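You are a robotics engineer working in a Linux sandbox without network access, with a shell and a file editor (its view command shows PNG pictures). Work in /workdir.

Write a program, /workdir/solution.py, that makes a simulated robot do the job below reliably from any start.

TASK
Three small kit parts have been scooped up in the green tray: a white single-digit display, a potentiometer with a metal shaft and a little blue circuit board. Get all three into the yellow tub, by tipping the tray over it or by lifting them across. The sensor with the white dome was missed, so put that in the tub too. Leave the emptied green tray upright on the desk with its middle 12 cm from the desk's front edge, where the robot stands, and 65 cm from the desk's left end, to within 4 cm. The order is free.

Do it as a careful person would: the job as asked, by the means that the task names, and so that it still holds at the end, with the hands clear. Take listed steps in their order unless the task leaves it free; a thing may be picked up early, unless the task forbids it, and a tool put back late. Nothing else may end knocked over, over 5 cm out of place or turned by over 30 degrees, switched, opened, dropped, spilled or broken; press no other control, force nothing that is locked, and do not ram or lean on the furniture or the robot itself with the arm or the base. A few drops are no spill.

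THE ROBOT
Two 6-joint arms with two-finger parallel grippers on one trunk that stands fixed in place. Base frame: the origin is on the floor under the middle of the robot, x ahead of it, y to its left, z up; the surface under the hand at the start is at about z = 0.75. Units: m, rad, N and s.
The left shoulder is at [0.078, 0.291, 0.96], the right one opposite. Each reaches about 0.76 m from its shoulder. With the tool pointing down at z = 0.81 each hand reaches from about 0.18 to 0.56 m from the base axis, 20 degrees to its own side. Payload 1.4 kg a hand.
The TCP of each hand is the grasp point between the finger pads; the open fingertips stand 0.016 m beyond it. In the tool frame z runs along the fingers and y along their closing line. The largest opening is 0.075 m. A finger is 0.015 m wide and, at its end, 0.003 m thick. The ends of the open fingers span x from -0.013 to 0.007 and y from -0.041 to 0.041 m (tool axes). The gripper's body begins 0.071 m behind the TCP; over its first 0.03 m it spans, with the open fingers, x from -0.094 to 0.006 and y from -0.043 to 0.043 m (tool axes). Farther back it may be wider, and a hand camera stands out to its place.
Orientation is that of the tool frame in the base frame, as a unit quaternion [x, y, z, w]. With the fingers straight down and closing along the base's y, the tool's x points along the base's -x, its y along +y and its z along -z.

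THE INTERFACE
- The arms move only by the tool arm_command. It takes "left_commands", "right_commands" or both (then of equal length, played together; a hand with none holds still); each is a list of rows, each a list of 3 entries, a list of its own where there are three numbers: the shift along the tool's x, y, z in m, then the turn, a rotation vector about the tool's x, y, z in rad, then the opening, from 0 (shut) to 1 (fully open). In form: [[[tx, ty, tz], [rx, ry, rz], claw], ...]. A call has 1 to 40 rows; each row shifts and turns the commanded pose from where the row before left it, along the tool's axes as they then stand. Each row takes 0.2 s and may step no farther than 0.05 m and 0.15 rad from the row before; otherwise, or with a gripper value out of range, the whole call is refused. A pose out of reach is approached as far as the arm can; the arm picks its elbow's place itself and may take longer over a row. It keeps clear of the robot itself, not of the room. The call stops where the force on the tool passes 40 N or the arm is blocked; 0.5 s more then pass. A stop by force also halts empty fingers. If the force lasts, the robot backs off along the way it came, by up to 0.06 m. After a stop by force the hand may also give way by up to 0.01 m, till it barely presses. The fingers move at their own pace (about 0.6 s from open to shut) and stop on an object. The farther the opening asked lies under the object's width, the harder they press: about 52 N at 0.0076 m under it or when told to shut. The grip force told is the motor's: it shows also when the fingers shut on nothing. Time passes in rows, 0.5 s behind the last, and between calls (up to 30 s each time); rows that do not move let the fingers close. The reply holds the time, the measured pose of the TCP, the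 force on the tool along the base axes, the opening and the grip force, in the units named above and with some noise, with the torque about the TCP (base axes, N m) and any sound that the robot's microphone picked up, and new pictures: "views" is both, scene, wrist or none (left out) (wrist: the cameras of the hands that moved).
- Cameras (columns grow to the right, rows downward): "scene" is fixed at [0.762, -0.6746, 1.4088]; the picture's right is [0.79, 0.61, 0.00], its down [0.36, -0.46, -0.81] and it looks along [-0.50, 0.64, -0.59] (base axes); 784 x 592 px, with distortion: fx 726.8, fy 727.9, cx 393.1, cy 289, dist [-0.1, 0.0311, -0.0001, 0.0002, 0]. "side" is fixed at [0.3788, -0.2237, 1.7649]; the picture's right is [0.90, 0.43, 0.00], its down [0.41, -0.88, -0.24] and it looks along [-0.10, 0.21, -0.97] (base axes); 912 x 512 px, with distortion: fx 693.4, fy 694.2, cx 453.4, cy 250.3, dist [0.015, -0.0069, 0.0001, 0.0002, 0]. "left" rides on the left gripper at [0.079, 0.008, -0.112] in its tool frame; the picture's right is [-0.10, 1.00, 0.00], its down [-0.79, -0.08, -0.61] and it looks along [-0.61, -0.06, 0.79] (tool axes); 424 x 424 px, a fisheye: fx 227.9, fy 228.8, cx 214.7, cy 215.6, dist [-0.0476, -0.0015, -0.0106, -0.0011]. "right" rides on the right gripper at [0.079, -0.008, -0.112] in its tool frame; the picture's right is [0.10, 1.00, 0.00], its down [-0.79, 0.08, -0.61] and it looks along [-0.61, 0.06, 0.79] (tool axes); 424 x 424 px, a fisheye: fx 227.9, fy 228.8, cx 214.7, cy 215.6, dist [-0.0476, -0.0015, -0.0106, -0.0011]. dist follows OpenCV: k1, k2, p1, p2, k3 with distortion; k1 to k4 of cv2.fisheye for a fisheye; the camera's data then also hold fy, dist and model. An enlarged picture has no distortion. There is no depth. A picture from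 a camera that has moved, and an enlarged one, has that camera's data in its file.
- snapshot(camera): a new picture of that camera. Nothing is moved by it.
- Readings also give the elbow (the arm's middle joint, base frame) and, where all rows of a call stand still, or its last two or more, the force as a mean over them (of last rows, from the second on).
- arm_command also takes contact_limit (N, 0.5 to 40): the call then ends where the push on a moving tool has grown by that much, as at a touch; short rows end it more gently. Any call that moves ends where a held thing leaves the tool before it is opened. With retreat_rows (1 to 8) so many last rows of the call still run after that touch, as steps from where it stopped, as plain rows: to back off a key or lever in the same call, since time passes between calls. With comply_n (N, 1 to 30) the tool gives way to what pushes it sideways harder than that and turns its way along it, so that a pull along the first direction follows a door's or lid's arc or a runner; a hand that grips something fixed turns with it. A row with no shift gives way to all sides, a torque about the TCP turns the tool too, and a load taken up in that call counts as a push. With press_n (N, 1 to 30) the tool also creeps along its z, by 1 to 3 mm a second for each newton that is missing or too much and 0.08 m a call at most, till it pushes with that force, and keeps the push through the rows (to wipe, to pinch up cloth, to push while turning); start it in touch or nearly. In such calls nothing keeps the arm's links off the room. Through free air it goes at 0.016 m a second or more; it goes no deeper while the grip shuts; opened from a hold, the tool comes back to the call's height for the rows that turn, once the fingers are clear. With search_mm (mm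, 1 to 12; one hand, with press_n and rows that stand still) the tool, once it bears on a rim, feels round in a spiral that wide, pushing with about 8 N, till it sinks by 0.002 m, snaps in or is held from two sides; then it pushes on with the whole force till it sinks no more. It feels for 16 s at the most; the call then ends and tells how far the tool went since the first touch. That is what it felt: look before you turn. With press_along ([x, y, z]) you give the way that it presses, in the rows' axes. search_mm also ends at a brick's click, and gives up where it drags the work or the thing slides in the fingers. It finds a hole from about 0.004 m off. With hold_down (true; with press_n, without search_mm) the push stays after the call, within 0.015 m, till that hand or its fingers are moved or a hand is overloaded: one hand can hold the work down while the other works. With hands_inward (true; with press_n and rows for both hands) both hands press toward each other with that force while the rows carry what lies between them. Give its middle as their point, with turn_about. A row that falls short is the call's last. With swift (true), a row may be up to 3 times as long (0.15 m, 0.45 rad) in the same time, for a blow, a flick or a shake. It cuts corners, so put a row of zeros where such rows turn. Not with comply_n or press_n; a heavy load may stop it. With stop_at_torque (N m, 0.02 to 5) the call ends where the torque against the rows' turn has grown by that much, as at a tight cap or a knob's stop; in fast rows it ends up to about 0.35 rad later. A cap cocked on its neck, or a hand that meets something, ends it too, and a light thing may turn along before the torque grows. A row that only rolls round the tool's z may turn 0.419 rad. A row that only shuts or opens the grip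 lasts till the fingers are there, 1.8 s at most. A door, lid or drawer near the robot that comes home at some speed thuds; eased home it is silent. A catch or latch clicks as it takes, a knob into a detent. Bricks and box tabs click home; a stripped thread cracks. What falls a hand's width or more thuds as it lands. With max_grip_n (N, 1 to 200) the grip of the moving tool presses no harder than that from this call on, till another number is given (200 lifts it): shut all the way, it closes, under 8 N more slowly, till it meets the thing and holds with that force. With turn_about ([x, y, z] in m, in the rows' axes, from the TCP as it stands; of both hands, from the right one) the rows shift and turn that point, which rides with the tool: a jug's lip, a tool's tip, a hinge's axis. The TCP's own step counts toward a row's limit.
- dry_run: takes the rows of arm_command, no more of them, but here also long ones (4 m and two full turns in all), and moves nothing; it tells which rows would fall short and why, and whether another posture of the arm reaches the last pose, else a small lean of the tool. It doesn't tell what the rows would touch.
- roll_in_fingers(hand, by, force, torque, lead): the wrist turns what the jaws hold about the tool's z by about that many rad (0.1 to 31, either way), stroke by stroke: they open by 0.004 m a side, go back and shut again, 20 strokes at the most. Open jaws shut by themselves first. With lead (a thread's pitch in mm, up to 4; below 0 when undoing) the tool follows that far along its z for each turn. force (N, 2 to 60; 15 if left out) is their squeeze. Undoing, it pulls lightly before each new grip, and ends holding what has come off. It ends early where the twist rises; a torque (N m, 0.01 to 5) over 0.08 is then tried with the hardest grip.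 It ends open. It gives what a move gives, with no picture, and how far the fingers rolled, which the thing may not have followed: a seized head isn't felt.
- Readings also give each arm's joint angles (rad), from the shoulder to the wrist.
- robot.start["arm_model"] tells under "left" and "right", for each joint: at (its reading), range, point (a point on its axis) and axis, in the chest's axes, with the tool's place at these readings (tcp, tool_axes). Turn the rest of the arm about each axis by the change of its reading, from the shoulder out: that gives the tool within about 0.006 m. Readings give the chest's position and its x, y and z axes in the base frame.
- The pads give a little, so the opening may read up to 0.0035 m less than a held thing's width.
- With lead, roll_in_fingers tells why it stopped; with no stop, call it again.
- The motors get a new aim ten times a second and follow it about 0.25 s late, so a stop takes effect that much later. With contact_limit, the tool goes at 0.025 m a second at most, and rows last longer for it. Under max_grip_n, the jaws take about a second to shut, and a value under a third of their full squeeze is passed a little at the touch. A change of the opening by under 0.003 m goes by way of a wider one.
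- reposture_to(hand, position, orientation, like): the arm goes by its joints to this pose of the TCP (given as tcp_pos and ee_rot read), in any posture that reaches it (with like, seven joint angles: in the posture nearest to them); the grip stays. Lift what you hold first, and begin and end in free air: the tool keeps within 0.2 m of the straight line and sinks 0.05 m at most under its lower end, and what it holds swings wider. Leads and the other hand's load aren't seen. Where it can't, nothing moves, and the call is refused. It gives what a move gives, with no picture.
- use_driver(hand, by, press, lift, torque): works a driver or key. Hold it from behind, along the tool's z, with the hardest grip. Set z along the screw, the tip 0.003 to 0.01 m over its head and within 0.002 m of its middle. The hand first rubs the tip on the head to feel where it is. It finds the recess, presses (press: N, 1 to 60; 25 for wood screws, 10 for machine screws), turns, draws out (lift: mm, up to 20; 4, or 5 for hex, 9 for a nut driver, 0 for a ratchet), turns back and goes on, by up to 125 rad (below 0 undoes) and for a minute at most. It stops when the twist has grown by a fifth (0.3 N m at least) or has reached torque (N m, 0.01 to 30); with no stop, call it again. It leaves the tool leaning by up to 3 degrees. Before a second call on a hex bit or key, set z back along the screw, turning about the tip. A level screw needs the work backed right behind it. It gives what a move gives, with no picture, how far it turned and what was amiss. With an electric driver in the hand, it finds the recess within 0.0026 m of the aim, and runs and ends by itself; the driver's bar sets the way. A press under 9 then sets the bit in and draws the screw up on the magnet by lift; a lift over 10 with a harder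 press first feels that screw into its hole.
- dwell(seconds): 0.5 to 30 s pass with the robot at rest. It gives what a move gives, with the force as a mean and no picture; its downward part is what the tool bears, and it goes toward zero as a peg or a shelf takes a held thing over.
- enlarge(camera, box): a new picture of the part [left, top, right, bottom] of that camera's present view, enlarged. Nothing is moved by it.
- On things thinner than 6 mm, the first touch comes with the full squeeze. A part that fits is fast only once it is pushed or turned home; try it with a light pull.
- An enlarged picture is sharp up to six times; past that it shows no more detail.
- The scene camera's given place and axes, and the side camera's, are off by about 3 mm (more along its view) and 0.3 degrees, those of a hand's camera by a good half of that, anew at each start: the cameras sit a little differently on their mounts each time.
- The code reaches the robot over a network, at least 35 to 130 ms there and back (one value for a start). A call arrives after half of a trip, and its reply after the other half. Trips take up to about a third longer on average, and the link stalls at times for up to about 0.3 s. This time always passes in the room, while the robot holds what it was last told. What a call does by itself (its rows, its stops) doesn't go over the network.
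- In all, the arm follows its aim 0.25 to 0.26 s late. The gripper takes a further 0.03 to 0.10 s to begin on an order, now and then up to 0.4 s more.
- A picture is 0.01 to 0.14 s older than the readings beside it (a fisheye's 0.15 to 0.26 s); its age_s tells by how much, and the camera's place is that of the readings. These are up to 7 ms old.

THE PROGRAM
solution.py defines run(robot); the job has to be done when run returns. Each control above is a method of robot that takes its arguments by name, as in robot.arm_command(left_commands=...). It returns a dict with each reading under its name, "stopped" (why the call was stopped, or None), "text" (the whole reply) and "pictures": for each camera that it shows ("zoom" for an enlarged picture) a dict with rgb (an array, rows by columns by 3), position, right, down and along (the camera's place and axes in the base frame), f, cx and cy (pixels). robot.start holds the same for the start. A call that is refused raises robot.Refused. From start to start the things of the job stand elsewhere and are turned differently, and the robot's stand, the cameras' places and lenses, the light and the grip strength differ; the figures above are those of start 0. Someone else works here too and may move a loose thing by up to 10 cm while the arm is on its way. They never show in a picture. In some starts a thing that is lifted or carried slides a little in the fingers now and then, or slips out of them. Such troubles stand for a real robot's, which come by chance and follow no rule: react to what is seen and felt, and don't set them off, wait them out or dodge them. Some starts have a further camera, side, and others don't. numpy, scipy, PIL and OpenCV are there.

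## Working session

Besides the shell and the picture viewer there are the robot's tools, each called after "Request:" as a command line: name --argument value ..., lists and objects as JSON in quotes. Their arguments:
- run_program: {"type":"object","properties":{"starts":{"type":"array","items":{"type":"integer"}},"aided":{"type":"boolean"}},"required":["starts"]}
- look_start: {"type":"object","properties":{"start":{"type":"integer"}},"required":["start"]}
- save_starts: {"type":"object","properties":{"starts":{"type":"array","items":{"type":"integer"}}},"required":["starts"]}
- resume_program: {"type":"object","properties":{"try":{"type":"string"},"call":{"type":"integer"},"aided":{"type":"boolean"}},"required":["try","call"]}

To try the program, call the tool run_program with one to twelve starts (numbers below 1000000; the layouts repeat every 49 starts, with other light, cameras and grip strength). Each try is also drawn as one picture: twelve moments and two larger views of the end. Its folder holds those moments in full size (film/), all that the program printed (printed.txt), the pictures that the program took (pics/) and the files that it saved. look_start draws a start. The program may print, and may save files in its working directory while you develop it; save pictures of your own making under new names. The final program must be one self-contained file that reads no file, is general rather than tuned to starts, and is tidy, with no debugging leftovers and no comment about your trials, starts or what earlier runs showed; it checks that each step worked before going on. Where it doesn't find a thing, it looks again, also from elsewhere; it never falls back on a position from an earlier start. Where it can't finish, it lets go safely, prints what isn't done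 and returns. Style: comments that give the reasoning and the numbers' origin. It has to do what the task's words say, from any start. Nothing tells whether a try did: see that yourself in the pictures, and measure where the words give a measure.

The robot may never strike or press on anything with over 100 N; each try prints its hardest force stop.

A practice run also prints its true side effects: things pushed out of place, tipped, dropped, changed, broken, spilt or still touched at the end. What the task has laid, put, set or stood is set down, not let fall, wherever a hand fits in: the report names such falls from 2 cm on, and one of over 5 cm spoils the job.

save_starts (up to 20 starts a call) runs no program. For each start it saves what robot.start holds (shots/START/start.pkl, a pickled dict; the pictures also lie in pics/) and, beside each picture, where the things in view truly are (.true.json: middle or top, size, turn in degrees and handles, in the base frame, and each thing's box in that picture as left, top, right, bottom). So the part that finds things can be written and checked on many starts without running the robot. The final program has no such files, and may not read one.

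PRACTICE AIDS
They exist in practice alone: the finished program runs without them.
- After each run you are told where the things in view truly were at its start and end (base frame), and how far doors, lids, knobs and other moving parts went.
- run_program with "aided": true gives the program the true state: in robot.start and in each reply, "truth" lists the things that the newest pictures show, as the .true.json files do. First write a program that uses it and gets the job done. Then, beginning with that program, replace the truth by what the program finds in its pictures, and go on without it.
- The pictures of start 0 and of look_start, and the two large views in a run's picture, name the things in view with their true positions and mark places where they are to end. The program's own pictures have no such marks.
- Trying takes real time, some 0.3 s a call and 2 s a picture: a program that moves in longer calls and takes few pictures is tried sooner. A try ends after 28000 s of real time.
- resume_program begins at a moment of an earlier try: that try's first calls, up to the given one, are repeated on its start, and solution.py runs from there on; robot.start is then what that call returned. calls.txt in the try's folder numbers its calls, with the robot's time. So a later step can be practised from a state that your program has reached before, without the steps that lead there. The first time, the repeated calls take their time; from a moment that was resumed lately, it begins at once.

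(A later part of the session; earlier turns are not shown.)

```bash
cd /workdir && sed -n 315,368p src/f_job.py; cat solution.py; cat dev/watch.py
```

```text
    def shift_tray(self):
        """Pinch a wall and carry the tray to its goal, just clear of the desk."""
        def plans(arm):
            return plan_shift(arm, [*self.clutter(), self.bins[TUB]], self.parts or [],
                              self.bins[TRAY], self.goal)

        arm = self.use(min(self.arms, key=lambda arm: plans(arm)[0].cost + 8 * arm.span(self.goal)))
        self.parts = parts_in_tray(self.inspect(arm, TRAY), self.bins[TRAY])
        pinch, end = plans(arm)
        if pinch.place is None:
            raise Trouble('the tray is out of reach')
        self.hover(arm, pinch, self.obstacles())
        pinch, tray = self.confirm(arm, TRAY, pinch), self.bins[TRAY]
        if not pinch:
            return
        if self.approach(arm, pinch) > 0.007:
            raise Trouble("the fingers did not get over the tray's wall")
        if not 0.0004 < arm.fingers(0.0, max_grip_n=35) < 0.005:
            raise Trouble("the fingers do not hold the tray's wall")
        self.ground.bare |= tray.outside(WORKSPACE.at(DESK)) < 0
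        rim = tray.rim()[0][::3]
        load = (np.vstack([rim, rim - 0.016 * UP]) - pinch.place) @ pinch.axes
        arm.glide(pinch.place + 0.008 * UP, pinch.axes, speed=0.03)
        travel(arm, [self.clutter()[1], self.bins[TUB]], end.place + 0.008 * UP, end.axes, load, speed=0.07)
        arm.glide(end.place, end.axes, speed=0.03)
        arm.settle(end.place, end.axes, within=0.003, tries=2)
        turn = end.axes @ pinch.axes.T
        self.bins[TRAY] = Bin(TRAY, end.place + turn @ (tray.middle - pinch.place),
                              tray.yaw + rotvec(turn)[2], rough=True)
        arm.fingers(pinch.opening)
        arm.rise(end.place[2] + RUN_IN + HOVER)
        self.parts = parts_in_tray(self.inspect(arm, TRAY), self.bins[TRAY])

    # Taking the small things

    def best_arm(self, thing):
        """The arm that can both take a thing there and set it down in the tub."""
        load = PAD + 0.012 * np.vstack([np.eye(3), -np.eye(3)])

        def cost(arm):
            return (plan_grasp(arm, self.obstacles(thing), thing).cost
                    + plan_release(arm, self.obstacles(), self.bins[TUB], load, 0.034).cost
                    + 8 * arm.span(thing.middle))

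        return min(self.arms, key=cost)

    def arm_for(self, place):
        """The best arm for a small thing whose shape is not known yet."""
        chart = Chart(place, 0.02, 0.002)
        disc = np.linalg.norm(chart.xy - place[:2], axis=-1) < 0.012
        return self.best_arm(Part(chart, disc, DESK + WALL, np.float32(disc)))

    def take_from_tray(self, what='part'):
        self.carrier = self.carrier or self.arm_for(self.bins[TRAY].middle)
import sys; sys.path.insert(0,'/workdir/dev')
import watch
P={0:[('drop','sensor',1,'lift',.95,35)],
   3:[('drop','sensor',1,'carry',.1,30)],
   6:[('drop','sensor',1,'carry',.25,35)],
   12:[('drop','sensor',1,'carry',.8,20)],
   }
def run(robot): watch.faulty(robot,P,skip=True,limit=520)
from spy import *
import f_job,d_plan,functools
from f_job import *
from t13 import eul
from data import deskf
mm=lambda x:(np.asarray(x)*1000).round(1)
def trace(spy,obj,name,before=None,after=None):
    f=getattr(obj,name)
    @functools.wraps(f)
    def g(*a,**k):
        if before: before(*a,**k)
        try: r=f(*a,**k)
        except Trouble as e:
            if not hasattr(e,'seen'): e.seen=1; spy.note('TROUBLE',name,e)
            raise
        if after: after(r,*a,**k)
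        return r
    setattr(obj,name,g)
def instrument(S,J):
    T=S.T
    def err(k):
        t=T.get(KEY[0] if k is TRAY else KEY[1]); b=J.bins.get(k)
        if not b: return ['none']
        if not t: return [b.middle[:2].round(3),np.degrees(b.yaw).round(1)]
        return mm((b.middle-t['c'])[:2]),np.degrees(wrap(b.yaw-np.radians(t['yaw']),k.period)).round(1)
    def insp(r,arm,k,*a): S.note('inspect',arm.side,k.name,*err(k),np.degrees(arm.error[:6]).round(1),mm(arm.error[6:]).round()); keep(S,'inspect '+k.name,r,bin=(J.bins[k].middle,J.bins[k].yaw))
    trace(S,J,'inspect',after=insp)
    trace(S,J,'glance',after=lambda r,arm,k:S.note('glance',k.name,r and (mm((r.middle-J.bins[k].middle)[:2]),np.degrees(wrap(r.yaw-J.bins[k].yaw,k.period)).round(1)),*err(k)))
    def surv(r):
        S.note('survey',*err(TRAY),*err(TUB))
        for c,v in J.fixed.items(): keep(S,'parked '+c,v)
    trace(S,J,'survey',after=surv)
    trace(S,J,'search',before=lambda arm,k:S.note('SEARCH',k.name))
    trace(S,J,'approach',after=lambda r,arm,p,*a:S.note('approach',arm.side,mm(r),eul(p,arm),'o',mm(p.opening),'err',mm(arm.pose[0]-p.place),'bend %.2f'%(arm.joints[2]-.24)))
    trace(S,J,'sight_sensor',after=lambda r,arm:S.note('sight',round(r.likeness,2),r.middle,np.degrees(r.yaw).round()))
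    trace(S,J,'sight_stray',after=lambda r,arm,p:S.note('stray',p,r.middle,int(r.area*1e6)))
    trace(S,J,'count',after=lambda r:S.note('count',dict(J.done),int(J.filled*1e6)))
    def goal(r):
        S.note('goal',J.goal)
        if 'desk' in T: S.note('goal err',mm((J.goal-deskf(T)(.28,.1))@rot(UP*np.radians(T['desk']['yaw']+90))))
    trace(S,J,'find_goal',after=goal)
    for n in('shift_tray','take_from_tray','take_sensor','find_goal','recover','fetch_part','fetch_sensor','deliver','put_back'):
        trace(S,J,n,before=lambda *a,n=n:S.note('==',n))
    for a in J.arms:
        trace(S,a,'fingers',after=lambda r,o,**k:S.note('  fingers',round(o,4),r))
        trace(S,a,'check_eye',after=lambda r,a=a:S.note('  eye',a.side,r,mm(a.eye_error)))
        trace(S,a,'look',after=lambda r,*p,a=a:keep(S,('zoom ' if p else 'wide ')+a.side,r,pose=a.pose,at=p))
    def fs(r,v,near,rad,yaw=None): S.note('  fit_sensor',near,round(r.likeness,2)); keep(S,'sensor',v,near=near,r=rad)
    trace(S,f_job,'fit_sensor',after=fs)
    trace(S,Sensor,'sharpened',after=lambda r,s,v:S.note('  sharp',r and ('%.2f'%r.likeness,mm(r.middle-s.middle),np.degrees(r.yaw-s.yaw).round(1))))
    trace(S,Sensor,'tracked',after=lambda r,s,v:(S.note('  tracked',r and ('%.2f'%r.likeness,mm(r.middle-s.middle),np.degrees(r.yaw-s.yaw).round(1))),setattr(S,'seen',r)))
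    trace(S,f_job,'parts_in_tray',after=lambda r,*a:S.note('  parts',[int(p.area*1e6) for p in r]))
    trace(S,f_job,'find_front',after=lambda r,*a:S.note('  front',round(np.degrees(r.inward),1),r.point,round(r.length,2)))
    trace(S,f_job,'find_end',after=lambda r,v,f,a,b:(S.note('  end',r),keep(S,'lookout' if b==1.2 else 'endzoom',v)))
    import c_bins
    trace(S,c_bins,'fit_rim',after=lambda r,*a,**k:r[2]<.7 and S.note('  level share',round(r[2],2)))
    trace(S,f_job,'fit_rim',after=lambda r,*a,**k:r[2]<.7 and S.note('  rim share',round(r[2],2)))
    trace(S,J,'stand_nearer',before=lambda p:S.note('NEARER',round(p.cost,1),p.place,eul(p,J.load.arm)),after=lambda r,p:S.note('  stood',J.sensor.middle,np.degrees(J.sensor.yaw).round()))
    trace(S,J.ground,'newcomers',after=lambda r,*a:S.note('  newcomers',[p[:2].round(3) for p in r]))
class Enough(Exception): pass
def run(robot,side=True,troubles=5):
    S=Spy(robot,side); J=Job(S); instrument(S,J)
    def stop():
        if J.tries[J.recover]>troubles or S.t>800: raise Enough
    trace(S,J,'next_step',before=stop)
    try: J.work(); print(J.undone() or 'Done')
    except Enough: print('ENOUGH')
    except Exception: S.note(traceback.format_exc()); print('CRASH',traceback.format_exc()[-200:])
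    S.note('END',*[(k[:6],(S.T[k]['c']).round(3)) for k in KEY if k in S.T]); dump()
def sensor_only(robot,side=False,troubles=2):
    S=Spy(robot,side); J=Job(S); instrument(S,J)
    try:
        J.begin()
        for k in range(troubles+1):
            try: J.take_sensor(); break
            except Trouble as t: print('Trouble',t); J.recover()
        if J.load: S.dwell(seconds=1.0); print('held',J.load.arm.width)
    except Exception: S.note(traceback.format_exc()); print('CRASH',traceback.format_exc()[-200:])
    S.note('END',*[(k[:6],(S.T[k]['c']).round(3)) for k in KEY if k in S.T]); dump()

def sensor_many(robot,side=False,times=3):
    S=Spy(robot,side); J=Job(S); instrument(S,J); T=S.T
    def pos(): t=T['motion sensor']; return '%s y%s t%s'%(mm(t['c']-c0).round(),t['yaw'],t.get('tilt',0))
    def app(r,arm,p,*a): print(eul(p,arm),'core',mm((J.sensor.core-p.place)@p.axes),'got',mm((J.sensor.core-arm.pose[0])@arm.pose[1]),'h%.1f'%((arm.pose[0][2]-tips_below(arm.pose[1],p.opening)-J.sensor.floor)*1000),end=' ')
    trace(S,J,'approach',after=app)
    trace(S,J,'centre_on_sensor',after=lambda r,arm,p:print('seen',S.seen and mm((S.seen.middle-J.sensor.middle)@p.axes),'now',S.seen and mm((S.seen.core-arm.pose[0])@arm.pose[1]),end=' '))
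    try:
        J.begin(); arm=J.arms[1]; J.park(J.arms[0]); arm.fingers(.075); arm.check_eye(); J.inspect(arm,TUB); J.ground.add(arm.look())
        J.sensor=J.locate_sensor(); c0=T['motion sensor']['c']
        for k in range(times):
            try:
                J.look_from_above(arm,J.sensor.middle); J.take_in_sight(arm,partial(J.sight_sensor,arm),'sensor')
                g=J.load.grasp; w=arm.width; arm.look(); print('w%.1f'%(w*1000),pos(),end=' ')
                J.look_from_above(arm,J.bins[TUB].middle); arm.look(); print('carried w%.1f'%(arm.width*1000),end=' '); J.hold_on()
                travel(arm,J.obstacles(),g.place+CARRY*UP,g.axes,speed=.12); away=g.place+.01*(UP-g.axes[:,2]); arm.glide(np.r_[away[:2],g.place[2]+CARRY],g.axes); arm.glide(away,g.axes); arm.glide(g.place+.001*UP,g.axes,speed=.03)
                arm.fingers(g.opening+.002); J.load=None; arm.glide(away,g.axes); arm.glide(g.place+.04*UP,g.axes); arm.look(); print('back',pos())
            except Trouble as t: print('Trouble',t); J.recover(); J.let_go=None; J.shun.clear()
            if not J.sensor: break
    except Exception: S.note(traceback.format_exc()); print('CRASH',traceback.format_exc()[-200:])
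    dump()

def settle_test(robot):
    import b_arm
    S=Spy(robot,False); J=Job(S); J.park(J.arms[0]); arm=J.arms[1]; rng=np.random.default_rng(1); D=np.radians
    def pose(bend):
        if bend is None: return np.array([.36,-.1,.87])+rng.normal(0,.02,3)*[1,1,.2],tool_axes(D(30+rng.normal(0,20)),D(15))
        ax=tool_axes(D(39),D(57),D(-25)); p=np.array([.66,-.035,.83])+rng.normal(0,.003,3); u=heading(arm.bearing(p))
        while arm.chain.bend(arm.solve(p,ax))>bend: p=p+.0002*u
        return p,ax
    for bend in(.23,.30,.40):
      for b_arm.LEVER in(.08,.2):
        R=[]
        for k in range(6):
            p,ax=pose(bend); row=[]
            try:
                arm.glide(p+[-.06,-.02,.1],ax,.18); arm.anchor(); arm.glide(p+HOVER*UP,ax,.18); arm.anchor()
                arm.glide(p+.018*UP,ax); row+=[arm.pose[0]-p-.018*UP]
                arm.anchor(); arm.settle(p+.018*UP,ax,tries=2); arm.anchor(); row+=[arm.pose[0]-p-.018*UP]
                arm.glide(p,ax,.03); row+=[arm.pose[0]-p]
                for i in range(3): arm.settle(p,ax,tries=1); row+=[arm.pose[0]-p]
                R.append(row); S.note(bend,b_arm.LEVER,mm(row).ravel(),arm.chain.bend(arm.joints).round(2),np.degrees(rotvec(arm.pose[1]@ax.T)).round(1))
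            except Trouble as t: print(t)
        R=np.array(R); print(bend,b_arm.LEVER,'rms',mm(np.sqrt((R**2).sum(2).mean(0))),'max',mm(np.linalg.norm(R,axis=2).max(0)),'z',mm(R[:,:,2].mean(0)))
    dump()

def pinch_map(robot,trials,site=(.33,-.72)):
    """Carries the sensor to free wood and tries sloped pinches on it: (tilt, roll, core x, core z, askew) each."""
    S=Spy(robot,False); J=Job(S); T=S.T; D=np.radians; site=np.r_[site,.7603]
    def true(): t=T['motion sensor']; return t['c'].copy(),t['yaw'],t.get('tilt',0)
    try:
        J.begin(); arm=J.use(J.arms[1]); J.take_sensor(); g=J.load.grasp; s=J.sensor; print(eul(g,arm),mm((s.core-g.place)@g.axes)); Sensor.STANDING=.7603
        want=arm.bearing(site)+D(15)-np.pi/2
        def put(place,axes,s,opening,high):
            sw=arm.bearing(site)-arm.bearing(s.middle); turn=rot(UP*(sw+wrap(want-s.yaw-sw,np.pi))); p=site+turn@(place-s.middle); ax=turn@axes
            if high:
                if not arm.reaches(p,ax): print('unreachable put'); turn=rot(UP*sw); p=site+turn@(place-s.middle); ax=turn@axes
                travel(arm,J.obstacles(),p+CARRY*UP,ax,speed=.12)
            with suppress(Trouble): arm.glide(p+.008*UP,ax); arm.anchor(); arm.glide(p+.001*UP,ax,.03)
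            arm.fingers(opening+.006); arm.glide(p+.003*UP-.02*ax[:,2],ax); arm.glide(p+.03*UP-.02*ax[:,2],ax)
            J.sensor=Sensor(np.r_[site,want],1)
        put(g.place,g.axes,s,g.opening,True); J.load=None
        for tilt,roll,cx,cz,askew in trials:
            arm.opening=.05; p=J.sensor.middle; ax=tool_axes(arm.bearing(p)+D(5),D(35)); travel(arm,[],p-ax@[.04,0,.09],ax)
            s=J.sight_sensor(arm); c0,y0,t0=true()
            if t0: print('tilted'); break
            def plan(s):
                ax=tool_axes(0,D(tilt),D(roll)); a=s.yaw+D(askew)-np.arctan2(ax[1,1],ax[0,1]); b=arm.bearing(s.middle); ax=rot(UP*(b+wrap(a-b,np.pi)))@ax
                e=(s.cloud-s.core)@ax[:,1]; return Plan(0,s.core+ax[:,1]*(e.min()+e.max())/2-ax@[cx/1000,0,cz/1000],ax,np.ptp(e)+.010)
            J.hover(arm,plan(s),[]); s=J.sight_sensor(arm); pl=plan(s); h=pl.place[2]-tips_below(pl.axes,pl.opening)-.75
            e=J.approach(arm,pl); rel=(s.core-arm.pose[0])@arm.pose[1]*1000
            v=arm.look(s.middle,.04); keep(S,'final',v,trial=(tilt,roll,cx,cz),pose=arm.pose,sensor=(s.middle,s.yaw))
            f=s.tracked(v) or s; seen=' seen(%.2f) %s'%(f.likeness,mm((f.core-arm.pose[0])@arm.pose[1]))
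            w=arm.fingers(0.,max_grip_n=20); row='t%d r%d a%d core %d,%d got %.1f,%.1f h%.1f w%.1f'%(tilt,roll,askew,cx,cz,rel[0],rel[2],h*1000,w*1000)+seen
            try:
                if w>.01:
                    up=pl.place+.012*UP; arm.glide(up,pl.axes); arm.glide(up-.03*heading(arm.bearing(up)),pl.axes,.12); arm.glide(up,pl.axes,.12)
            except Trouble as t: row+=' LEFT'
            arm.look(s.middle,.04); c,y,t=true(); held=arm.width>.01
            u=heading(s.yaw+np.pi/2); u=u*np.sign(u@heading(arm.bearing(c))); d=(c-c0-(arm.pose[0]-pl.place)*held)
            row+=' %s w%.1f fwd %.0f up %.0f turn %.0f tilt %s'%('HELD' if held else 'lost',arm.width*1000,d@u*1000,d[2]*1000,np.degrees(wrap(D(y-y0))),t); S.note(row); print(row)
            if held: put(pl.place,pl.axes,s,pl.opening,False)
            else:
                arm.fingers(pl.opening); arm.glide(pl.place+.03*UP-.02*pl.axes[:,2],pl.axes); J.sensor=Sensor(np.r_[c[:2],.7603,s.yaw],1)
                if np.linalg.norm(c[:2]-site[:2])>.03 or abs(wrap(s.yaw+D(y-y0)-want,np.pi))>.6:
                    J.ground.bare[:]|=np.linalg.norm(WORKSPACE.xy-site[:2],axis=-1)<.2; J.shun.clear(); J.take_sensor(); g=J.load.grasp; put(g.place,g.axes,J.sensor,g.opening,True); J.load=None
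    except Exception: S.note(traceback.format_exc()); print('CRASH',traceback.format_exc()[-300:])
    dump()


def faulty(robot,plans,side=False,limit=1100,skip=False):
    """plans: list of fault lists, chosen by the start's own noise. Faults: ('drop',what,nth,phase,share), ('belief',kind,step,nth,dx,dy,dyaw)."""
    S=Spy(robot,side); J=Job(S); instrument(S,J)
    import os,re
    faults=plans if not isinstance(plans,dict) else plans[min(plans,key=lambda k:np.linalg.norm(np.array(STARTS[k])-robot.start['left_tcp_pos']))]
    print(faults); picks=Counter(); state=dict(phase=None); fired=set()
    trace(S,J,'pick',before=lambda arm,p,pts,what,*a:(picks.update([what]),state.update(phase='lift')))
    trace(S,J,'deliver',before=lambda:state.update(phase='carry'))
    trace(S,J,'confirm',after=lambda r,arm,k,p:k is TUB and state.update(phase='lower'))
    for arm in J.arms:
        def wrap_follow(arm=arm,orig=arm.follow):
            def follow(path,speed=.18):
                for f in faults:
                    if f[0]=='drop' and f not in fired and J.load and J.load.arm is arm and J.load.what==f[1] and picks[f[1]]==f[2] and state['phase']==f[3]:
                        if f[3]=='lift' and np.ptp(arm.poses(path)[0][:,2])<.03: continue
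                        fired.add(f); orig(path[:max(2,int(len(path)*f[4]))],speed); S.note('INJECT',f,arm.pose[0])
                        if len(f)>5: p,ax=arm.pose; arm.glide(p,rot(np.radians(f[5])*heading(arm.bearing(p)+np.pi/2))@ax,.12)
                        arm.fingers(arm.width+.015); arm.fingers(0.); arm.look(); raise Trouble('injected drop')
                return orig(path,speed)
            arm.follow=follow
        wrap_follow()
    seen=Counter()
    def belief(name):
        def before(*a):
            seen[name]+=1
            for f in faults:
                if f[0]=='belief' and f[2]==name and f[3]==seen[name]:
                    d=np.array([f[4],f[5],0]); S.note('INJECT',f)
                    if f[1]=='sensor': J.sensor=J.sensor or J.locate_sensor(); J.sensor.middle=J.sensor.middle+d; J.sensor.yaw+=f[6]
                    else: k=dict(tray=TRAY,tub=TUB)[f[1]]; b=J.bins[k]; J.bins[k]=Bin(k,b.middle+d,b.yaw+f[6])
        trace(S,J,name,before=before)
    for n in('shift_tray','take_from_tray','take_sensor','deliver','count','find_goal'): belief(n)
    if skip: J.begin(); J.goal=J.bins[TRAY].middle; J.parts=[]; J.done['part']=3; J.take_from_tray=lambda *a:None
    def stop():
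        if S.t>limit: raise Enough
    trace(S,J,'next_step',before=stop)
    try: J.work(); print(J.undone() or 'Done',round(S.t))
    except Enough: print('ENOUGH')
    except Exception: S.note(traceback.format_exc()); print('CRASH',traceback.format_exc()[-200:])
    S.note('END',*[(k[:6],(S.T[k]['c']).round(3)) for k in KEY if k in S.T]); dump()
import glob as _g
STARTS={int(p.split('/')[-2]):None for p in _g.glob('/workdir/shots/*/start.pkl')}
class _Starts(dict):
    def __getitem__(s,k): return pickle.load(open('/workdir/shots/%d/start.pkl'%k,'rb'))['left_tcp_pos']
STARTS=_Starts()
```

```bash
cd /workdir && cat src/head.txt src/a_geom.py
```

```text
"""Move the kit parts and the motion sensor into the yellow tub, and set the green tray in
its place on the desk.

The tray is carried to its place first, by one wall, and the parts are then lifted across one
at a time. Everything is found in pictures: roughly from the fixed cameras, then closely
from the hand that is to take it. Since the arms' readings are some degrees off, each close
look at a thing of known shape also corrects a model of that arm's error. Every step ends
with a check; after a trouble the hands are cleared, the desk is looked over again and the
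first step that is still needed is tried anew. Units are m, rad and N, in the base frame.
"""

from collections import Counter, namedtuple
from contextlib import suppress
from copy import copy
from functools import cached_property, partial
from itertools import islice

import cv2
import numpy as np
from scipy import ndimage
from scipy.optimize import least_squares
from scipy.spatial import cKDTree
from scipy.spatial.transform import Rotation

DESK = 0.75
UP = np.array([0.0, 0.0, 1.0])


# ---------------------------------------------------------------- geometry

def rot(vector):
    """Rotation matrix (or a stack of them) from a rotation vector."""
    return Rotation.from_rotvec(vector).as_matrix()


def rotvec(matrix):
    return Rotation.from_matrix(matrix).as_rotvec()


def heading(angle):
    """Level unit vector (or a stack of them) at this angle from the base's x."""
    return np.stack([np.cos(angle), np.sin(angle), np.zeros_like(angle)], -1)


def wrap(angle, period=2 * np.pi):
    return (angle + period / 2) % period - period / 2


def dot(a, b):
    return np.sum(a * b, -1)


def unit(vectors):
    return vectors / (np.linalg.norm(vectors, axis=-1, keepdims=True) + 1e-12)


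def degrees(first, last, step):
    return np.radians(np.arange(first, last + 0.01, step))


def climb(score, start, spread, rounds=5, count=300):
    """The best place for a score that has no usable slope: sample round the start, then
    ever more closely round the best tenth. `spread` has one direction in each row."""
    random = np.random.default_rng(0)
    middle, scatter, best = start, spread.T @ spread, [start]
    for _ in range(rounds):
        trials = np.vstack([best[0], middle, random.multivariate_normal(middle, scatter, count)])
        values = score(trials)
        best = trials[np.argsort(-values)[:count // 10]]
        middle, scatter = best[:count // 30].mean(0), np.cov(best.T) + 0.05 * scatter
    return best[0], values.max()


def grid(*axes):
    """All combinations of the given values, one flat array for each axis."""
    return [values.ravel() for values in np.meshgrid(*axes, indexing='ij')]


def tool_axes(yaw, tilt=0.0, roll=0.0):
    """The tool pointing down, leant by `tilt` so that its tips point toward the
    heading `yaw`, then rolled about its fingers. With no roll the closing line is
    level and the camera trails behind the heading."""
    angles = np.stack(np.broadcast_arrays(yaw, np.pi - np.asarray(tilt), roll), -1)
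    return Rotation.from_euler('ZYZ', angles).as_matrix()


def box_distance(offsets, half):
    """Distance from a rectangle or a box round the origin, negative within it."""
    beyond = abs(offsets) - half
    return np.linalg.norm(np.maximum(beyond, 0), axis=-1) + np.minimum(beyond.max(-1), 0)


def extruded(level, above):
    """Distance from an upright solid, given that from its outline and that over its top."""
    return (np.hypot(np.maximum(level, 0), np.maximum(above, 0))
            + np.minimum(np.maximum(level, above), 0))


def robot_distance(points):
    """Distance from the beam across the robot's front and from the shoulders on it, as
    pictures of the robot show them."""
    beam = box_distance(points - [0.05, 0.0, 0.83], [0.12, 0.425, 0.03])
    level = np.hypot(points[..., 0] - 0.06, abs(points[..., 1]) - 0.3) - 0.052
    return np.minimum(beam, extruded(level, points[..., 2] - 1.12))


def past_beam(eye, points):
    """Whether the lines of sight to points on the desk pass the beam by 1 cm."""
    rays = (eye - points) / (eye - points)[..., 2:]
    return np.all([robot_distance(points + rays * (z - points[..., 2:])) > 0.01
                   for z in (0.80, 0.83, 0.86)], 0)


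class View:
    """A picture together with the model of the camera that took it."""

    def __init__(self, picture):
        self.rgb = picture['rgb']
        self.position = np.array(picture['position'], float)
        u, _, vt = np.linalg.svd([picture['right'], picture['down'], picture['along']])
        self.axes = u @ vt
        self.focal = np.array([picture['f'], picture.get('fy', picture['f'])])
        self.centre = np.array([picture['cx'], picture['cy']])
        self.fisheye = picture.get('model') == 'fisheye'
        k = list(picture.get('dist', np.zeros(5)))
        # The tangential terms (0.0002 at most) move no pixel by more than 0.2.
        radial = k[:4] if self.fisheye else [k[0], k[1], k[4]]
        self.lens = np.poly1d(radial[::-1] + [1.0])
        self.size = np.array(self.rgb.shape[1::-1])
        self.hand = np.zeros(self.rgb.shape[:2], np.float32)

    def project(self, points):
        """Pixels of base-frame points; far outside the picture for unseen ones."""
        local = (np.asarray(points) - self.position) @ self.axes.T
        sideways = np.hypot(local[..., 0], local[..., 1]) + 1e-12
        angle = np.arctan2(sideways, local[..., 2])
        radius = angle if self.fisheye else np.tan(np.minimum(angle, 1.4))
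        scale = radius * self.lens(radius ** 2) / sideways
        pixels = self.centre + self.focal * local[..., :2] * scale[..., None]
        # The fisheye's image circle ends near 1.03 rad from its axis.
        return np.where((angle < (1.03 if self.fisheye else 1.4))[..., None], pixels, -1e4)

    def rays(self, pixels):
        flat = (np.asarray(pixels, float) - self.centre) / self.focal
        bent = np.linalg.norm(flat, axis=-1, keepdims=True) + 1e-12
        radius = bent
        for _ in range(8):
            radius = bent / self.lens(radius ** 2)
        angle = radius if self.fisheye else np.arctan(radius)
        return np.concatenate([flat / bent * np.sin(angle), np.cos(angle)], -1) @ self.axes

    def on_plane(self, pixels, z):
        """Where the pixels' rays meet the level plane at height z."""
        rays = self.rays(pixels)
        return self.position + rays * (z - self.position[2]) / np.minimum(rays[..., 2:], -0.02)

    def shows(self, points):
        """Whether points are in the picture, behind neither the hand nor the beam."""
        return (self.sample(self.hand, points, outside=1.0) < 0.1) & past_beam(self.position, points)

    def sample(self, image, points, outside=0.0):
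        """Values of an image of this view's size where the points appear in it."""
        pixels = self.project(points)
        return ndimage.map_coordinates(image, [pixels[..., 1], pixels[..., 0]], np.float32,
                                       order=1, cval=outside)

    def box_around(self, point, radius):
        """The part of the picture that holds a ball of this radius."""
        ball = point + radius * np.vstack([self.axes, -self.axes])
        pixels = self.project(ball[self.project(ball)[:, 0] > -1e3])
        if len(pixels) < 3:
            return None
        low = np.clip(pixels.min(0), 0, self.size).astype(int)
        high = np.clip(pixels.max(0), 0, self.size).astype(int)
        return [*low.tolist(), *high.tolist()] if min(high - low) >= 12 else None

    def move(self, turn, shift, pivot):
        """Turn the camera about a pivot and shift it, to correct its given place."""
        self.position = pivot + turn @ (self.position - pivot) + shift
        self.axes = self.axes @ turn.T

    @cached_property
    def colours(self):
        return Colours(self.rgb)


def take_picture(robot, camera, box=None):
    if box:
        return View(robot.enlarge(camera=camera, box=box)['pictures']['zoom'])
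    return View(robot.snapshot(camera=camera)['pictures'][camera])


class Colours:
    """A picture's colours as logarithmic ratios, which shade leaves almost alone."""

    def __init__(self, rgb):
        # The small offset keeps the grain of black pixels from counting as colour.
        self.rgb = cv2.GaussianBlur(rgb, (0, 0), 0.8).astype(np.float32) + 2
        red, green, blue = np.moveaxis(self.rgb, -1, 0)
        self.light = self.rgb.max(-1)
        self.shade = np.log(self.rgb.mean(-1) + 6)
        self.red, self.blue = np.log(red / green), np.log(blue / green)
        # (red, blue) is near (-0.3, -0.4) on the tray, (0.4, -1 or less) on the tub,
        # (0.3, -0.4) on wood and (0, -0.1) on white things, each give or take 0.13.
        # The limits lie between these.
        lit = self.light > 14
        self.green = lit & (self.red < -0.12) & (self.blue < -0.18)
        self.yellow = lit & (self.red > 0.15) & (self.blue < -0.72)
        self.wood = lit & (self.red > 0.17) & (self.blue < -0.2) & ~self.yellow
        self.grey = (abs(self.red) < 0.17) & (abs(self.blue + 0.09) < 0.2)


class Outline:
    """Points on a thing's edges, as offsets from its middle, that are turned and shifted
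    until they lie on the edges of a picture. `leeway` is the likely size of that motion."""

    def __init__(self, view, middle, arms, normals, tangents, leeway):
        self.view, self.middle, self.leeway = view, middle, np.array(leeway)
        self.arms, self.normals, self.tangents = arms, normals, tangents
        self.motion = np.zeros(6)

    def placed(self, offsets, motion=None):
        motion = self.motion if motion is None else motion
        return self.middle + motion[3:] + offsets @ rot(motion[:3]).T

    def profiles(self, image, reach, outward):
        """The image across each edge, `reach` to either side of a line moved `outward`."""
        across = np.linspace(-reach, reach, 61)[:, None] + outward
        return self.view.sample(image, self.placed(self.arms[:, None] + self.normals[:, None] * across), np.nan)

    def snap(self, strength, reach, least):
        """Move to where each profile is strongest. Tells by how much (m) each point misses."""
        view, strength = self.view, np.nan_to_num(strength)
        peak, last = strength.argmax(1), strength.shape[1] - 1
        found = (strength.max(1) > least) & (peak > 0) & (peak < last)
        misses = np.full(len(peak), np.inf)
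        if found.sum() < 20:
            return misses
        on_edge = self.arms[found] + self.normals[found] * reach * (2 * peak[found, None] / last - 1)
        seen = view.project(self.placed(on_edge))
        square = unit(view.project(self.placed(on_edge + 0.001 * self.tangents[found])) - seen)[:, ::-1] * [1, -1]
        pixel = np.linalg.norm(self.middle - view.position) / view.focal[0]

        def misfit(motion):
            off = dot(view.project(self.placed(self.arms[found], motion)) - seen, square) * pixel
            return np.r_[off, 0.0001 * motion / self.leeway]

        fit = least_squares(misfit, self.motion, loss='cauchy', f_scale=max(0.0001, reach / 15),
                            x_scale=self.leeway, max_nfev=6)
        self.motion, misses[found] = fit.x, abs(fit.fun[:-6])
        return misses


class Chart:
    """A level grid of square cells on which pictures are laid out as a plan."""

    def __init__(self, middle, half, cell):
        self.cell = cell
        self.corner = np.asarray(middle)[:2] - half
        counts = np.round(2 * np.broadcast_to(half, 2) / cell).astype(int) + 1
        self.xy = self.corner + cell * np.moveaxis(np.indices(counts), 0, -1)

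    def at(self, z):
        return np.concatenate([self.xy, np.full_like(self.xy[..., :1], z)], -1)

    def index(self, points):
        return (np.asarray(points)[..., :2] - self.corner) / self.cell

    def read(self, plan, points, outside=0.0):
        return ndimage.map_coordinates(plan, np.moveaxis(self.index(points), -1, 0), np.float32,
                                       order=1, cval=outside)

    def disc(self, radius):
        size = 2 * int(round(radius / self.cell)) + 1
        return cv2.getStructuringElement(cv2.MORPH_ELLIPSE, (size, size))

    def grow(self, mask, radius):
        """A mask widened by `radius`, or narrowed if that is negative."""
        change = cv2.dilate if radius > 0 else cv2.erode
        return change(mask.astype(np.uint8), self.disc(abs(radius))) > 0

    def depth(self, mask):
        """How far each cell lies within the mask."""
        return self.cell * cv2.distanceTransform(mask.astype(np.uint8), cv2.DIST_L2, 5)

    def peaks(self, plan, apart, count):
        """The highest local maxima, as (value, place)."""
        top = (plan == cv2.dilate(plan, self.disc(apart / 2))) & (plan > 0)
        found = []
        for value, place in sorted(zip(plan[top], self.xy[top]), key=lambda peak: -peak[0]):
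            if all(np.linalg.norm(place - other) > apart for _, other in found):
                found.append((value, place))
            if len(found) == count:
                break
        return found


# All of the desk that either hand can reach, with a margin.
WORKSPACE = Chart((0.48, -0.05), np.array([0.40, 0.75]), 0.003)
```

```bash
cd /workdir && cat src/c_desk.py src/c_sensor.py
```

```text
from c_bins import *


# ---------------------------------------------------------------- the desk and what lies on it

class Heap:
    """Things known by the cells that they cover and a height that they stay under."""

    def __init__(self, chart, covered, top):
        self.chart, self.top = chart, top
        self.level = np.clip(chart.depth(~covered) - chart.depth(covered), -1, 1)

    def distance(self, points):
        return extruded(self.chart.read(self.level, points, 1.0), points[..., 2] - self.top)


class Part(Heap):
    """A small loose thing, known by its outline and its shades. None is over 17 mm high."""

    # The least room between it and each open finger.
    PLAY = 0.004

    def __init__(self, chart, covered, floor, shade):
        super().__init__(chart, covered, floor + 0.017)
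        self.floor, self.area = floor, covered.sum() * chart.cell ** 2
        cells = chart.at(floor + 0.006)[covered]
        self.middle = cells.mean(0)
        # Each part is brightest where it is most solid: the display's body, the
        # potentiometer's can, the terminal block on the thin board.
        self.core = np.average(cells, 0, np.clip(shade[covered], 0.03, 1))
        # Their edges run square to each other, so four times their angle is alike for all.
        slopes = (ndimage.sobel(shade, 0) + 1j * ndimage.sobel(shade, 1))[chart.grow(covered, 0.002)]
        self.yaw = np.angle(np.sum(abs(slopes) ** 2 * np.exp(4j * np.angle(slopes)))) / 4
        edge = covered & ~chart.grow(covered, -chart.cell)
        self.cloud = np.vstack([chart.at(floor + z)[edge] for z in (0.004, 0.008, 0.012)])


def find_parts(view, chart, floor, region):
    """Small things that stand out from the plain surface that fills most of a region."""
    points = chart.at(floor + 0.006)
    region = region & view.shows(points)
    if region.sum() < 100:
        return []
    colours = view.colours
    plans = [view.sample(image, points) for image in (colours.red, colours.blue, colours.shade)]
    usual = [np.median(plan[region]) for plan in plans]
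    red, blue, shade = (plan - middle for plan, middle in zip(plans, usual))
    tint = unit(np.array(usual[:2]))
    # At a thing's edges the light changes by over 12 % a millimetre; a sheen has no edges.
    busy = region & (ndimage.gaussian_gradient_magnitude(shade, 0.7) > 0.12)
    smooth = np.float32(region & ~ndimage.binary_fill_holes(chart.grow(chart.grow(busy, 0.005), -0.003)))

    def past_sheen(plan):
        sheen = ndimage.gaussian_filter(plan * smooth, 6) / (ndimage.gaussian_filter(smooth, 6) + 1e-3)
        return plan - np.maximum(sheen, 0)

    # Shade makes a surface darker and its tint deeper, so that is no sign of a thing. A
    # paler tint, another tint or more light are; the limits lie just past what stains show.
    odd = region & ((past_sheen(-red * tint[0] - blue * tint[1]) > 0.18) | (past_sheen(shade) > 0.33)
                    | (abs(red * tint[1] - blue * tint[0]) > 0.32))
    odd = ndimage.binary_fill_holes(chart.grow(chart.grow(odd, 0.002), -0.002))
    # Things that touch are told apart by their thick middles; pins and shafts are thin.
    groups = ndimage.label(odd)[0]
    depth = cv2.GaussianBlur(chart.depth(odd), (0, 0), 1.0)
    cores = [core for core in chart.peaks(depth, 0.018, 8) if core[0] > 0.0025]
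    if not cores:
        return []
    remoteness = [np.where(groups == groups[tuple(np.int32(chart.index(place).round()))],
                           np.linalg.norm(chart.xy - place, axis=-1) - radius, 1.0)
                  for radius, place in cores]
    nearest, claimed = np.argmin(remoteness, 0), np.min(remoteness, 0) < 0.02
    return [Part(chart, claimed & (nearest == index), floor, shade) for index in range(len(cores))]


def open_floor(view, container):
    """A chart round a bin, and the cells of its floor that no wall hides."""
    chart = Chart(container.middle, 0.09, 0.001)
    points = chart.at(DESK + WALL + 0.006)
    mouth = view.on_plane(view.project(points), container.middle[2])
    return chart, np.maximum(container.outside(points), container.outside(mouth) + 0.001) < -WALL


def parts_in_tray(view, tray):
    chart, region = open_floor(view, tray)
    return find_parts(view, chart, DESK + WALL, region)


def filling(view, tub):
    """How much (m^2) of the tub's floor is covered."""
    chart, region = open_floor(view, tub)
    points = chart.at(DESK + WALL + 0.006)
    covered = view.sample(np.float32(view.colours.yellow), points) < 0.5
    return np.sum(covered & region & view.shows(points)) * chart.cell ** 2


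class Ground:
    """Where pictures have shown bare desk, and where the one high thing near the work, a
    whitish kit box. All else is taken for the mat and the flat packs that lie on it."""

    PACKS, BOX = DESK + 0.013, DESK + 0.039

    def __init__(self):
        self.bare = np.zeros(WORKSPACE.xy.shape[:2], bool)
        self.box = np.zeros_like(self.bare, np.uint8)

    def add(self, view):
        colours, grow = view.colours, WORKSPACE.grow
        wood = np.float32(colours.wood | colours.green | colours.yellow)
        bare = (view.sample(wood, WORKSPACE.at(DESK)) > 0.5) & view.shows(WORKSPACE.at(DESK))
        self.bare |= grow(grow(bare, -0.015), 0.015)

    def add_box(self, view):
        """The box stands where a wide patch is white both at its foot and at its rim."""
        colours, grow = view.colours, WORKSPACE.grow
        bright = colours.light > 1.45 * np.median(colours.light[colours.wood])
        white = np.float32(ndimage.binary_fill_holes(colours.grey & bright))
        box = np.all([view.sample(white, WORKSPACE.at(z)) > 0.5 for z in (DESK, self.BOX)], 0)
        patches, count = ndimage.label(grow(grow(box & ~self.bare, -0.03), 0.03))
        for index in range(1, count + 1):
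            corners = cv2.boxPoints(cv2.minAreaRect(np.argwhere(patches.T == index)))
            cv2.fillConvexPoly(self.box, np.int32(corners * 16), 1, shift=4)

    def behind_box(self, eye):
        """A place on the desk just beyond the box, as seen from `eye`, or None."""
        cells = WORKSPACE.at(DESK)[(self.box > 0) & ~self.bare]
        if not len(cells):
            return None
        middle = np.median(cells, 0)
        return middle + 0.15 * unit((middle - eye) * [1, 1, 0])

    @staticmethod
    def lay_out(view, bins):
        """A picture's colours as plans of the desk, and the cells that no bin hides."""
        clear, colours = view.shows(WORKSPACE.at(DESK)), view.colours
        for known in bins:
            clear &= ~WORKSPACE.grow(known.silhouette(view, WORKSPACE, DESK + 0.008), 0.004)
        return np.array([view.sample(ndimage.gaussian_filter(image, 1.0), WORKSPACE.at(DESK + 0.008))
                         for image in (colours.red, colours.blue, colours.shade)]), clear

    def newcomers(self, view, bins, before=None):
        """Places of small things that lie on what was bare wood, or that an earlier picture
        from the same camera, laid out in `before`, did not show."""
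        points, grow = WORKSPACE.at(DESK + 0.008), WORKSPACE.grow
        new, clear = self.lay_out(view, bins)

        def patches(mask):
            return grow(grow(grow(mask & clear, 0.003), -0.006), 0.003)

        odd = patches(view.sample(np.float32(view.colours.wood), points) < 0.5)
        # Seen from aslant, high things reach out over bare wood, but never apart from their feet.
        odd &= ~ndimage.binary_propagation(odd & ~self.bare, mask=odd)
        if before:
            # Where a thing was taken away the picture has changed too, but nothing stands out.
            around = ndimage.median_filter(new, footprint=[np.pad(np.zeros((15, 15)), 1, constant_values=1)])
            odd |= patches(before[1] & (np.linalg.norm([new - before[0], new - around], axis=1).min(0) > 0.3))
        groups, count = ndimage.label(odd)
        # The things cover 2 to 8 cm^2, and look up to three times as large from aslant.
        return [points[groups == index].mean(0) for index in range(1, count + 1)
                if 1e-4 < np.sum(groups == index) * WORKSPACE.cell ** 2 < 25e-4]

    def heaps(self, free, thing=None):
        """The packs and the box, but for the cells known to be free and for the room round
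        a thing that is to be taken."""
        grow = WORKSPACE.grow
        box = Heap(WORKSPACE, grow(self.box, 0.003) & ~self.bare, self.BOX)
        if thing is not None:
            free = free | (np.linalg.norm(WORKSPACE.xy - thing.middle[:2], axis=-1) < 0.035)
            # From afar the box is placed only to about 12 mm. It is taken to be that much
            # nearer, but no nearer than the corners of the largest thing, 22 mm from its middle.
            box.level -= min(0.012, WORKSPACE.read(box.level, thing.middle[None])[0] - 0.022)
        return [Heap(WORKSPACE, grow(grow(~self.bare & ~free, -0.009), 0.009), self.PACKS), box]


class Edge(namedtuple('Edge', 'inward point length')):
    """The desk's front edge: the heading that leads from it onto the desk, a point on it,
    and the length (m) over which it showed."""

    def at(self, inward, left):
        return (self.point + np.multiply.outer(inward, heading(self.inward))
                + np.multiply.outer(left, heading(self.inward + np.pi / 2)))


def tints(view, near):
    """How much redder and how much deeper each pixel is than the wood round a place."""
    colours = view.colours
    red, blue = (ndimage.gaussian_filter(image, 1.0) for image in (colours.red, colours.blue))
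    around = Chart(near, 0.15, 0.004).at(DESK)
    around = around[view.sample(np.float32(colours.wood), around) > 0.9]
    if len(around) < 50:
        return np.zeros_like(red), np.zeros_like(red)
    usual = np.median([view.sample(red, around), view.sample(blue, around)], 1)
    tint = unit(usual)
    return blue * tint[0] - red * tint[1], (red - usual[0]) * tint[0] + (blue - usual[1]) * tint[1]


def drop(profile, band):
    """By how much the mean over a band falls at each place along the first axis."""
    return ndimage.correlate1d(profile, np.repeat([1, 0, -1], [band, 1, band]) / band, 0)


def find_front(view, tray):
    """The straight line between tray and robot that best parts the desk from all else."""
    redder, deeper = tints(view, tray.middle)
    # Floor and walls are yellower than the desk by 0.06 to 0.1, and the robot is far paler.
    desk = np.clip((redder + 0.07) / 0.06, 0, 1) * np.clip((deeper + 0.25) / 0.1, 0, 1)
    back, along = np.arange(0.02, 0.6, 0.003)[:, None], np.arange(-0.6, 0.6, 0.012)[:, None]

    def edge(inward):
        feet = np.r_[tray.middle[:2], DESK] - back * heading(inward)
        points = feet[:, None] + along * heading(inward + np.pi / 2)
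        seen = ndimage.minimum_filter1d(view.shows(points), 17, 0, mode='constant')
        lengths = 0.012 * (drop(view.sample(desk, points), 8) * seen).sum(1)
        return Edge(inward, feet[lengths.argmax()], lengths.max())

    rough = max(map(edge, degrees(-72, 72, 4)), key=lambda one: one.length)
    return max(map(edge, rough.inward + degrees(-3, 3, 0.5)), key=lambda one: one.length)


def find_end(view, front, first, last):
    """How far left of the front edge's point the desk ends, or None. The wood's colour
    drifts with the light, so the end is the first sudden change along the bare front strip."""
    left = np.arange(first, last, 0.003)
    points = front.at(np.arange(0.02, 0.19, 0.005), left[:, None])
    redder, deeper = tints(view, front.at(0.15, first - 0.1))
    # Beyond the end all is yellower, paler and lighter; together that makes 5 or more.
    wooden = view.sample(redder / 0.02 + deeper / 0.05 - view.colours.shade / 0.08, points)
    hiding = ndimage.binary_dilation(view.colours.green | view.colours.yellow | (view.hand > 0), iterations=4)
    seen = view.shows(points) & (view.sample(np.float32(hiding), points) < 0.5)
    seen &= seen.sum(1, keepdims=True) >= 10
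    falls = np.nan_to_num(drop(np.ma.median(np.ma.array(wooden, mask=~seen), 1).filled(np.nan), 6))
    ends = left[(falls > 3) & (falls == ndimage.maximum_filter1d(falls, 11))]
    return ends[0] if len(ends) else None
from a_geom import *


# ---------------------------------------------------------------- the sensor

def rectangle(half_x, half_y, z, step=0.003):
    """Points round a level rectangle, and their outward normals."""
    points, normals = [], []
    for sign in (1, -1):
        for x in np.arange(step / 2, half_x, step):
            points += [(x, sign * half_y, z), (-x, sign * half_y, z)]
            normals += [(0, sign, 0)] * 2
        for y in np.arange(step / 2, half_y, step):
            points += [(sign * half_x, y, z), (sign * half_x, -y, z)]
            normals += [(sign, 0, 0)] * 2
    return np.array(points), np.array(normals, float)


def past(eye, points, half, z):
    """Whether the lines of sight to points pass outside a level rectangle at height z."""
    rays = points - eye
    return (abs(points + rays * (z - points[..., 2:]) / rays[..., 2:])[..., :2] > half).any(-1)


class Sensor:
    """The sensor on its feet: a green board that carries a white plinth and the dome.
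    Its pose is the middle of the board's top, then its yaw. Sizes are from pictures."""

    BOARD, BORDER = (0.012, 0.016), 0.0004
    PLINTH, PLINTH_TOP = 0.0114, 0.0034
    DOME, DOME_MIDDLE = 0.0112, 0.0027
    FEET, FOOT, STANCE = 0.0101, 0.002, (0.009, 0.0125)
    STANDING = DESK + 0.002 + FEET
    TURNS = degrees(0, 165, 15)
    # The least room between it and each open finger; far out, the arm strays by up to 4 mm.
    PLAY = 0.0055

    def __init__(self, pose, likeness):
        self.middle, self.yaw, self.likeness = pose[:3], pose[3], likeness

    @property
    def core(self):
        return self.middle + self.DOME_MIDDLE * UP

    @property
    def floor(self):
        return self.middle[2] - self.FEET

    @staticmethod
    def whiteness(view):
        return view.colours.grey * np.clip((view.colours.light - 40) / 30, 0, 1)

    @classmethod
    def score_turns(cls, view, places, reach, yaws):
        """For each place the best score, and the yaw that gives it."""
        scores = np.array([np.concatenate([
            cls.score(view, np.c_[some, np.full(len(some), yaw)], reach)
            for some in np.array_split(places, len(places) // 1000 + 1)]) for yaw in yaws])
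        return scores.max(0), yaws[scores.argmax(0)]

    @classmethod
    def past_top(cls, eye, points):
        """Whether neither dome nor plinth hides points from an eye, all in its own axes."""
        offsets, rays = points - cls.DOME_MIDDLE * UP, unit(points - eye)
        nearest = offsets - rays * np.maximum(dot(offsets, rays), 0)[..., None]
        return ((np.linalg.norm(nearest, axis=-1) > cls.DOME - 2e-4)
                & past(eye, points, cls.PLINTH - 1e-5, cls.PLINTH_TOP))

    @classmethod
    def edges(cls, eye):
        """The edges of board, plinth, dome and feet as eyes see them, in the sensor's own axes.
        Each is (points, the way across toward the darker side, how long each piece looks)."""
        dome = cls.DOME_MIDDLE * UP
        sight = unit(dome - eye)
        level = unit(np.cross(sight, UP))

        def rim(half_x, half_y, z):
            points, normals = rectangle(half_x, half_y, z)
            along = np.cross(np.cross(normals, UP), unit(points - eye))
            across = unit(along * np.sign(dot(along, normals))[..., None])
            return points + 0 * eye, across, cls.past_top(eye, points) * np.linalg.norm(along, axis=-1)

        angles = degrees(-10, 190, 12.5)[:, None]
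        radial = np.cos(angles) * level + np.sin(angles) * np.cross(level, sight)
        skyline = dome + cls.DOME * radial
        x, y, z, side = grid([-1, 1], [-1, 1], [-0.004, -0.0065, -0.009], [-1, 1])
        outward = side[:, None] * level
        feet = np.c_[np.c_[x, y] * cls.STANCE, z] + cls.FOOT * outward
        return [rim(*cls.BOARD, 0.0), rim(cls.PLINTH, cls.PLINTH, cls.PLINTH_TOP),
                (skyline, radial, past(eye, skyline, cls.PLINTH, cls.PLINTH_TOP) & (skyline[..., 2] > cls.PLINTH_TOP)),
                (feet, -outward, past(eye, feet, cls.BOARD, 0.0) & past(eye, feet, cls.BOARD, -0.0016))]

    @classmethod
    def score(cls, view, poses, reach, coloured=True):
        """How well the picture fits each pose, from 0 to 1: outlines that differ from what
        lies `reach` beside them, and if `coloured`, green at the board's ends and a white dome."""
        middles, axes = poses[:, None, :3], rot(poses[:, 3:] * UP)
        eye = (view.position - middles) @ axes

        def seen(image, points):
            return view.sample(image, middles + points @ np.swapaxes(axes, 1, 2))

        def mean(values, weights):
            return (values * weights).sum(1) / (weights.sum(1) + 1)

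        edges = cls.edges(eye)
        board, plinth, dome, feet = (np.tanh(2.5 * (seen(view.colours.shade, points - reach * across)
                                                    - seen(view.colours.shade, points + reach * across)))
                                     for points, across, _ in edges)
        # The plinth's sides and what lies behind the dome may be brighter or darker.
        outlined = mean(np.hstack([board, abs(plinth), abs(dome), feet]), np.hstack([edge[2] for edge in edges]))
        if not coloured:
            return outlined
        ends = np.stack(grid([-0.009, -0.006, -0.003, 0.003, 0.006, 0.009], [-0.0137, 0.0137], [0]), -1)
        green = mean(seen(np.clip(-view.colours.red / 0.3, 0, 1), ends), cls.past_top(eye, ends))
        radial = edges[2][1]
        face = cls.DOME_MIDDLE * UP + np.hstack([0.004 * radial[:, ::4], 0.008 * radial[:, 2:-2:2]])
        return seen(cls.whiteness(view), face).mean(1) * (0.6 * outlined + 0.4 * green)

    def sharpened(self, view):
        """The sensor with its edges fitted to a fraction of a pixel, or None. Its distance
        shows only in its size: 0.1 mm on each side makes 1.5 mm."""
        axes, sight = rot(self.yaw * UP), unit(self.middle - view.position)
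        edges = self.edges((view.position - self.middle)[None, None] @ axes)
        points, across, lengths = (np.concatenate([piece[0] for piece in field]) for field in zip(*edges))
        kinds = np.repeat(np.arange(4), [edge[2].size for edge in edges])
        points[kinds == 0, :2] *= 1 - self.BORDER / 2 / np.array(self.BOARD)
        shown = lengths > 0
        normals = across[shown] @ axes.T
        outline = Outline(view, self.middle, points[shown] @ axes.T, normals, np.cross(normals, sight),
                          [0.03, 0.03, 0.1, 0.02, 0.02, 0.02])
        # In red light the green is dark, so the board's white border is a bright line.
        light = ndimage.gaussian_filter(np.sqrt(np.float32(view.rgb[..., 0])), 0.7)
        # A fit at a wrong distance can match one flank, but never both.
        level = unit(np.cross(sight, UP))
        flanks = [lengths[shown] * abs(normals @ level) * (side * outline.arms @ level > 0) for side in (1, -1)]
        best_share, best = 0.3, None
        for farther in (0.0, 0.006, -0.006, 0.012, -0.012):
            outline.motion = np.r_[0, 0, 0, farther * sight]
            for reach in (0.0012, 0.0008, 0.0005, 0.0003):
                at = partial(outline.profiles, light, reach)
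                step, line = at(-0.00012) - at(0.00012), at(0.0) - (at(-0.00035) + at(0.00035)) / 2
                strength = np.nan_to_num(np.choose(kinds[shown, None], [line, step, abs(step), step]))
                matched = (outline.snap(strength, reach, 0.25) < 0.0001) * np.tanh(strength.max(1))
            whole, left, right = (matched @ weights / (weights.sum() + 1e-9)
                                  for weights in (lengths[shown], *flanks))
            share = np.sqrt(whole * min(left, right))
            if share > best_share:
                best_share, best = share, Sensor(np.r_[self.middle + outline.motion[3:],
                                                       self.yaw + outline.motion[2]], share)
        return best

    def tracked(self, view):
        """The sensor within a few millimetres of this place, or None. Between the fingers it
        lies in their shade, so only its outline counts."""
        sight = unit(self.middle - view.position)
        level = unit(np.cross(sight, UP))
        spread, pose = np.c_[[level, np.cross(level, sight)], [0, 0]], np.r_[self.middle, self.yaw]
        for reach, scale in ((0.0007, 0.002), (0.00035, 0.0004)):
            pose, likeness = climb(lambda poses: self.score(view, poses, reach, False), pose, scale * spread, 3)
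        return Sensor(pose, likeness).sharpened(view)

    @property
    def cloud(self):
        """Points on the board, the feet, the plinth and the dome."""
        turn, rise = grid(degrees(0, 337.5, 22.5), np.radians([10, 25, 45, 70]))
        dome = self.DOME * (heading(turn) * np.cos(rise)[:, None] + UP * np.sin(rise)[:, None])
        points = np.vstack([rectangle(*self.BOARD, 0.0)[0],
                            rectangle(0.010, 0.013, -0.006, 0.006)[0],
                            rectangle(0.010, 0.013, -self.FEET, 0.012)[0],
                            rectangle(self.PLINTH, self.PLINTH, self.PLINTH_TOP)[0],
                            dome + self.DOME_MIDDLE * UP])
        return self.middle + points @ rot(self.yaw * UP).T


def fit_sensor(view, near, radius, yaw=None):
    """The sensor's best pose within `radius` of a place, from an enlarged picture. If its
    yaw is given, that and its distance are kept, and only its direction is measured."""
    sight = unit(near - view.position)
    level = unit(np.cross(sight, UP))
    directions = np.array([level, np.cross(level, sight), sight])
    steps = np.arange(-radius, radius + 1e-6, 0.002)
    places = near + np.stack(grid(steps, steps, [0.0]), -1) @ directions
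    places = places[view.sample(Sensor.whiteness(view), places + 0.008 * UP) > 0.3]
    if not len(places):
        return Sensor(np.r_[near, 0], 0.0)
    free = yaw is None
    scores, yaws = Sensor.score_turns(view, places, 0.0015, Sensor.TURNS if free else np.array([yaw]))
    spread = np.diag([0.0, 0.0, 0.0, 0.1 * free])
    spread[:3, :3] = [[0.001], [0.001], [0.006 * free]] * directions
    fits = []
    for start in np.argsort(-scores)[:3]:
        pose = np.r_[places[start], yaws[start]]
        for reach, scale in ((0.0007, 1.0), (0.00035, 0.4)):
            pose, likeness = climb(lambda poses: Sensor.score(view, poses, reach), pose, scale * spread, 4)
        fits.append(Sensor(pose, likeness))
    return max(fits, key=lambda fit: fit.likeness)


def sensor_candidates(view, count):
    """Places in a whole picture that may hold the sensor, the likeliest first."""
    points = WORKSPACE.at(Sensor.STANDING)
    white = view.sample(Sensor.whiteness(view), points + 0.008 * UP)
    # The dome is white all over, and what lies round it is not.
    spots = (cv2.blur(white, (3, 3)) > 0.6) & (cv2.blur(white, (15, 15)) < 0.8)
    scores = np.zeros_like(white)
    if spots.any():
        scores[spots] = Sensor.score_turns(view, points[spots], 0.002, Sensor.TURNS)[0]
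    return [np.r_[place, Sensor.STANDING] for _, place in WORKSPACE.peaks(scores, 0.025, count)]
```

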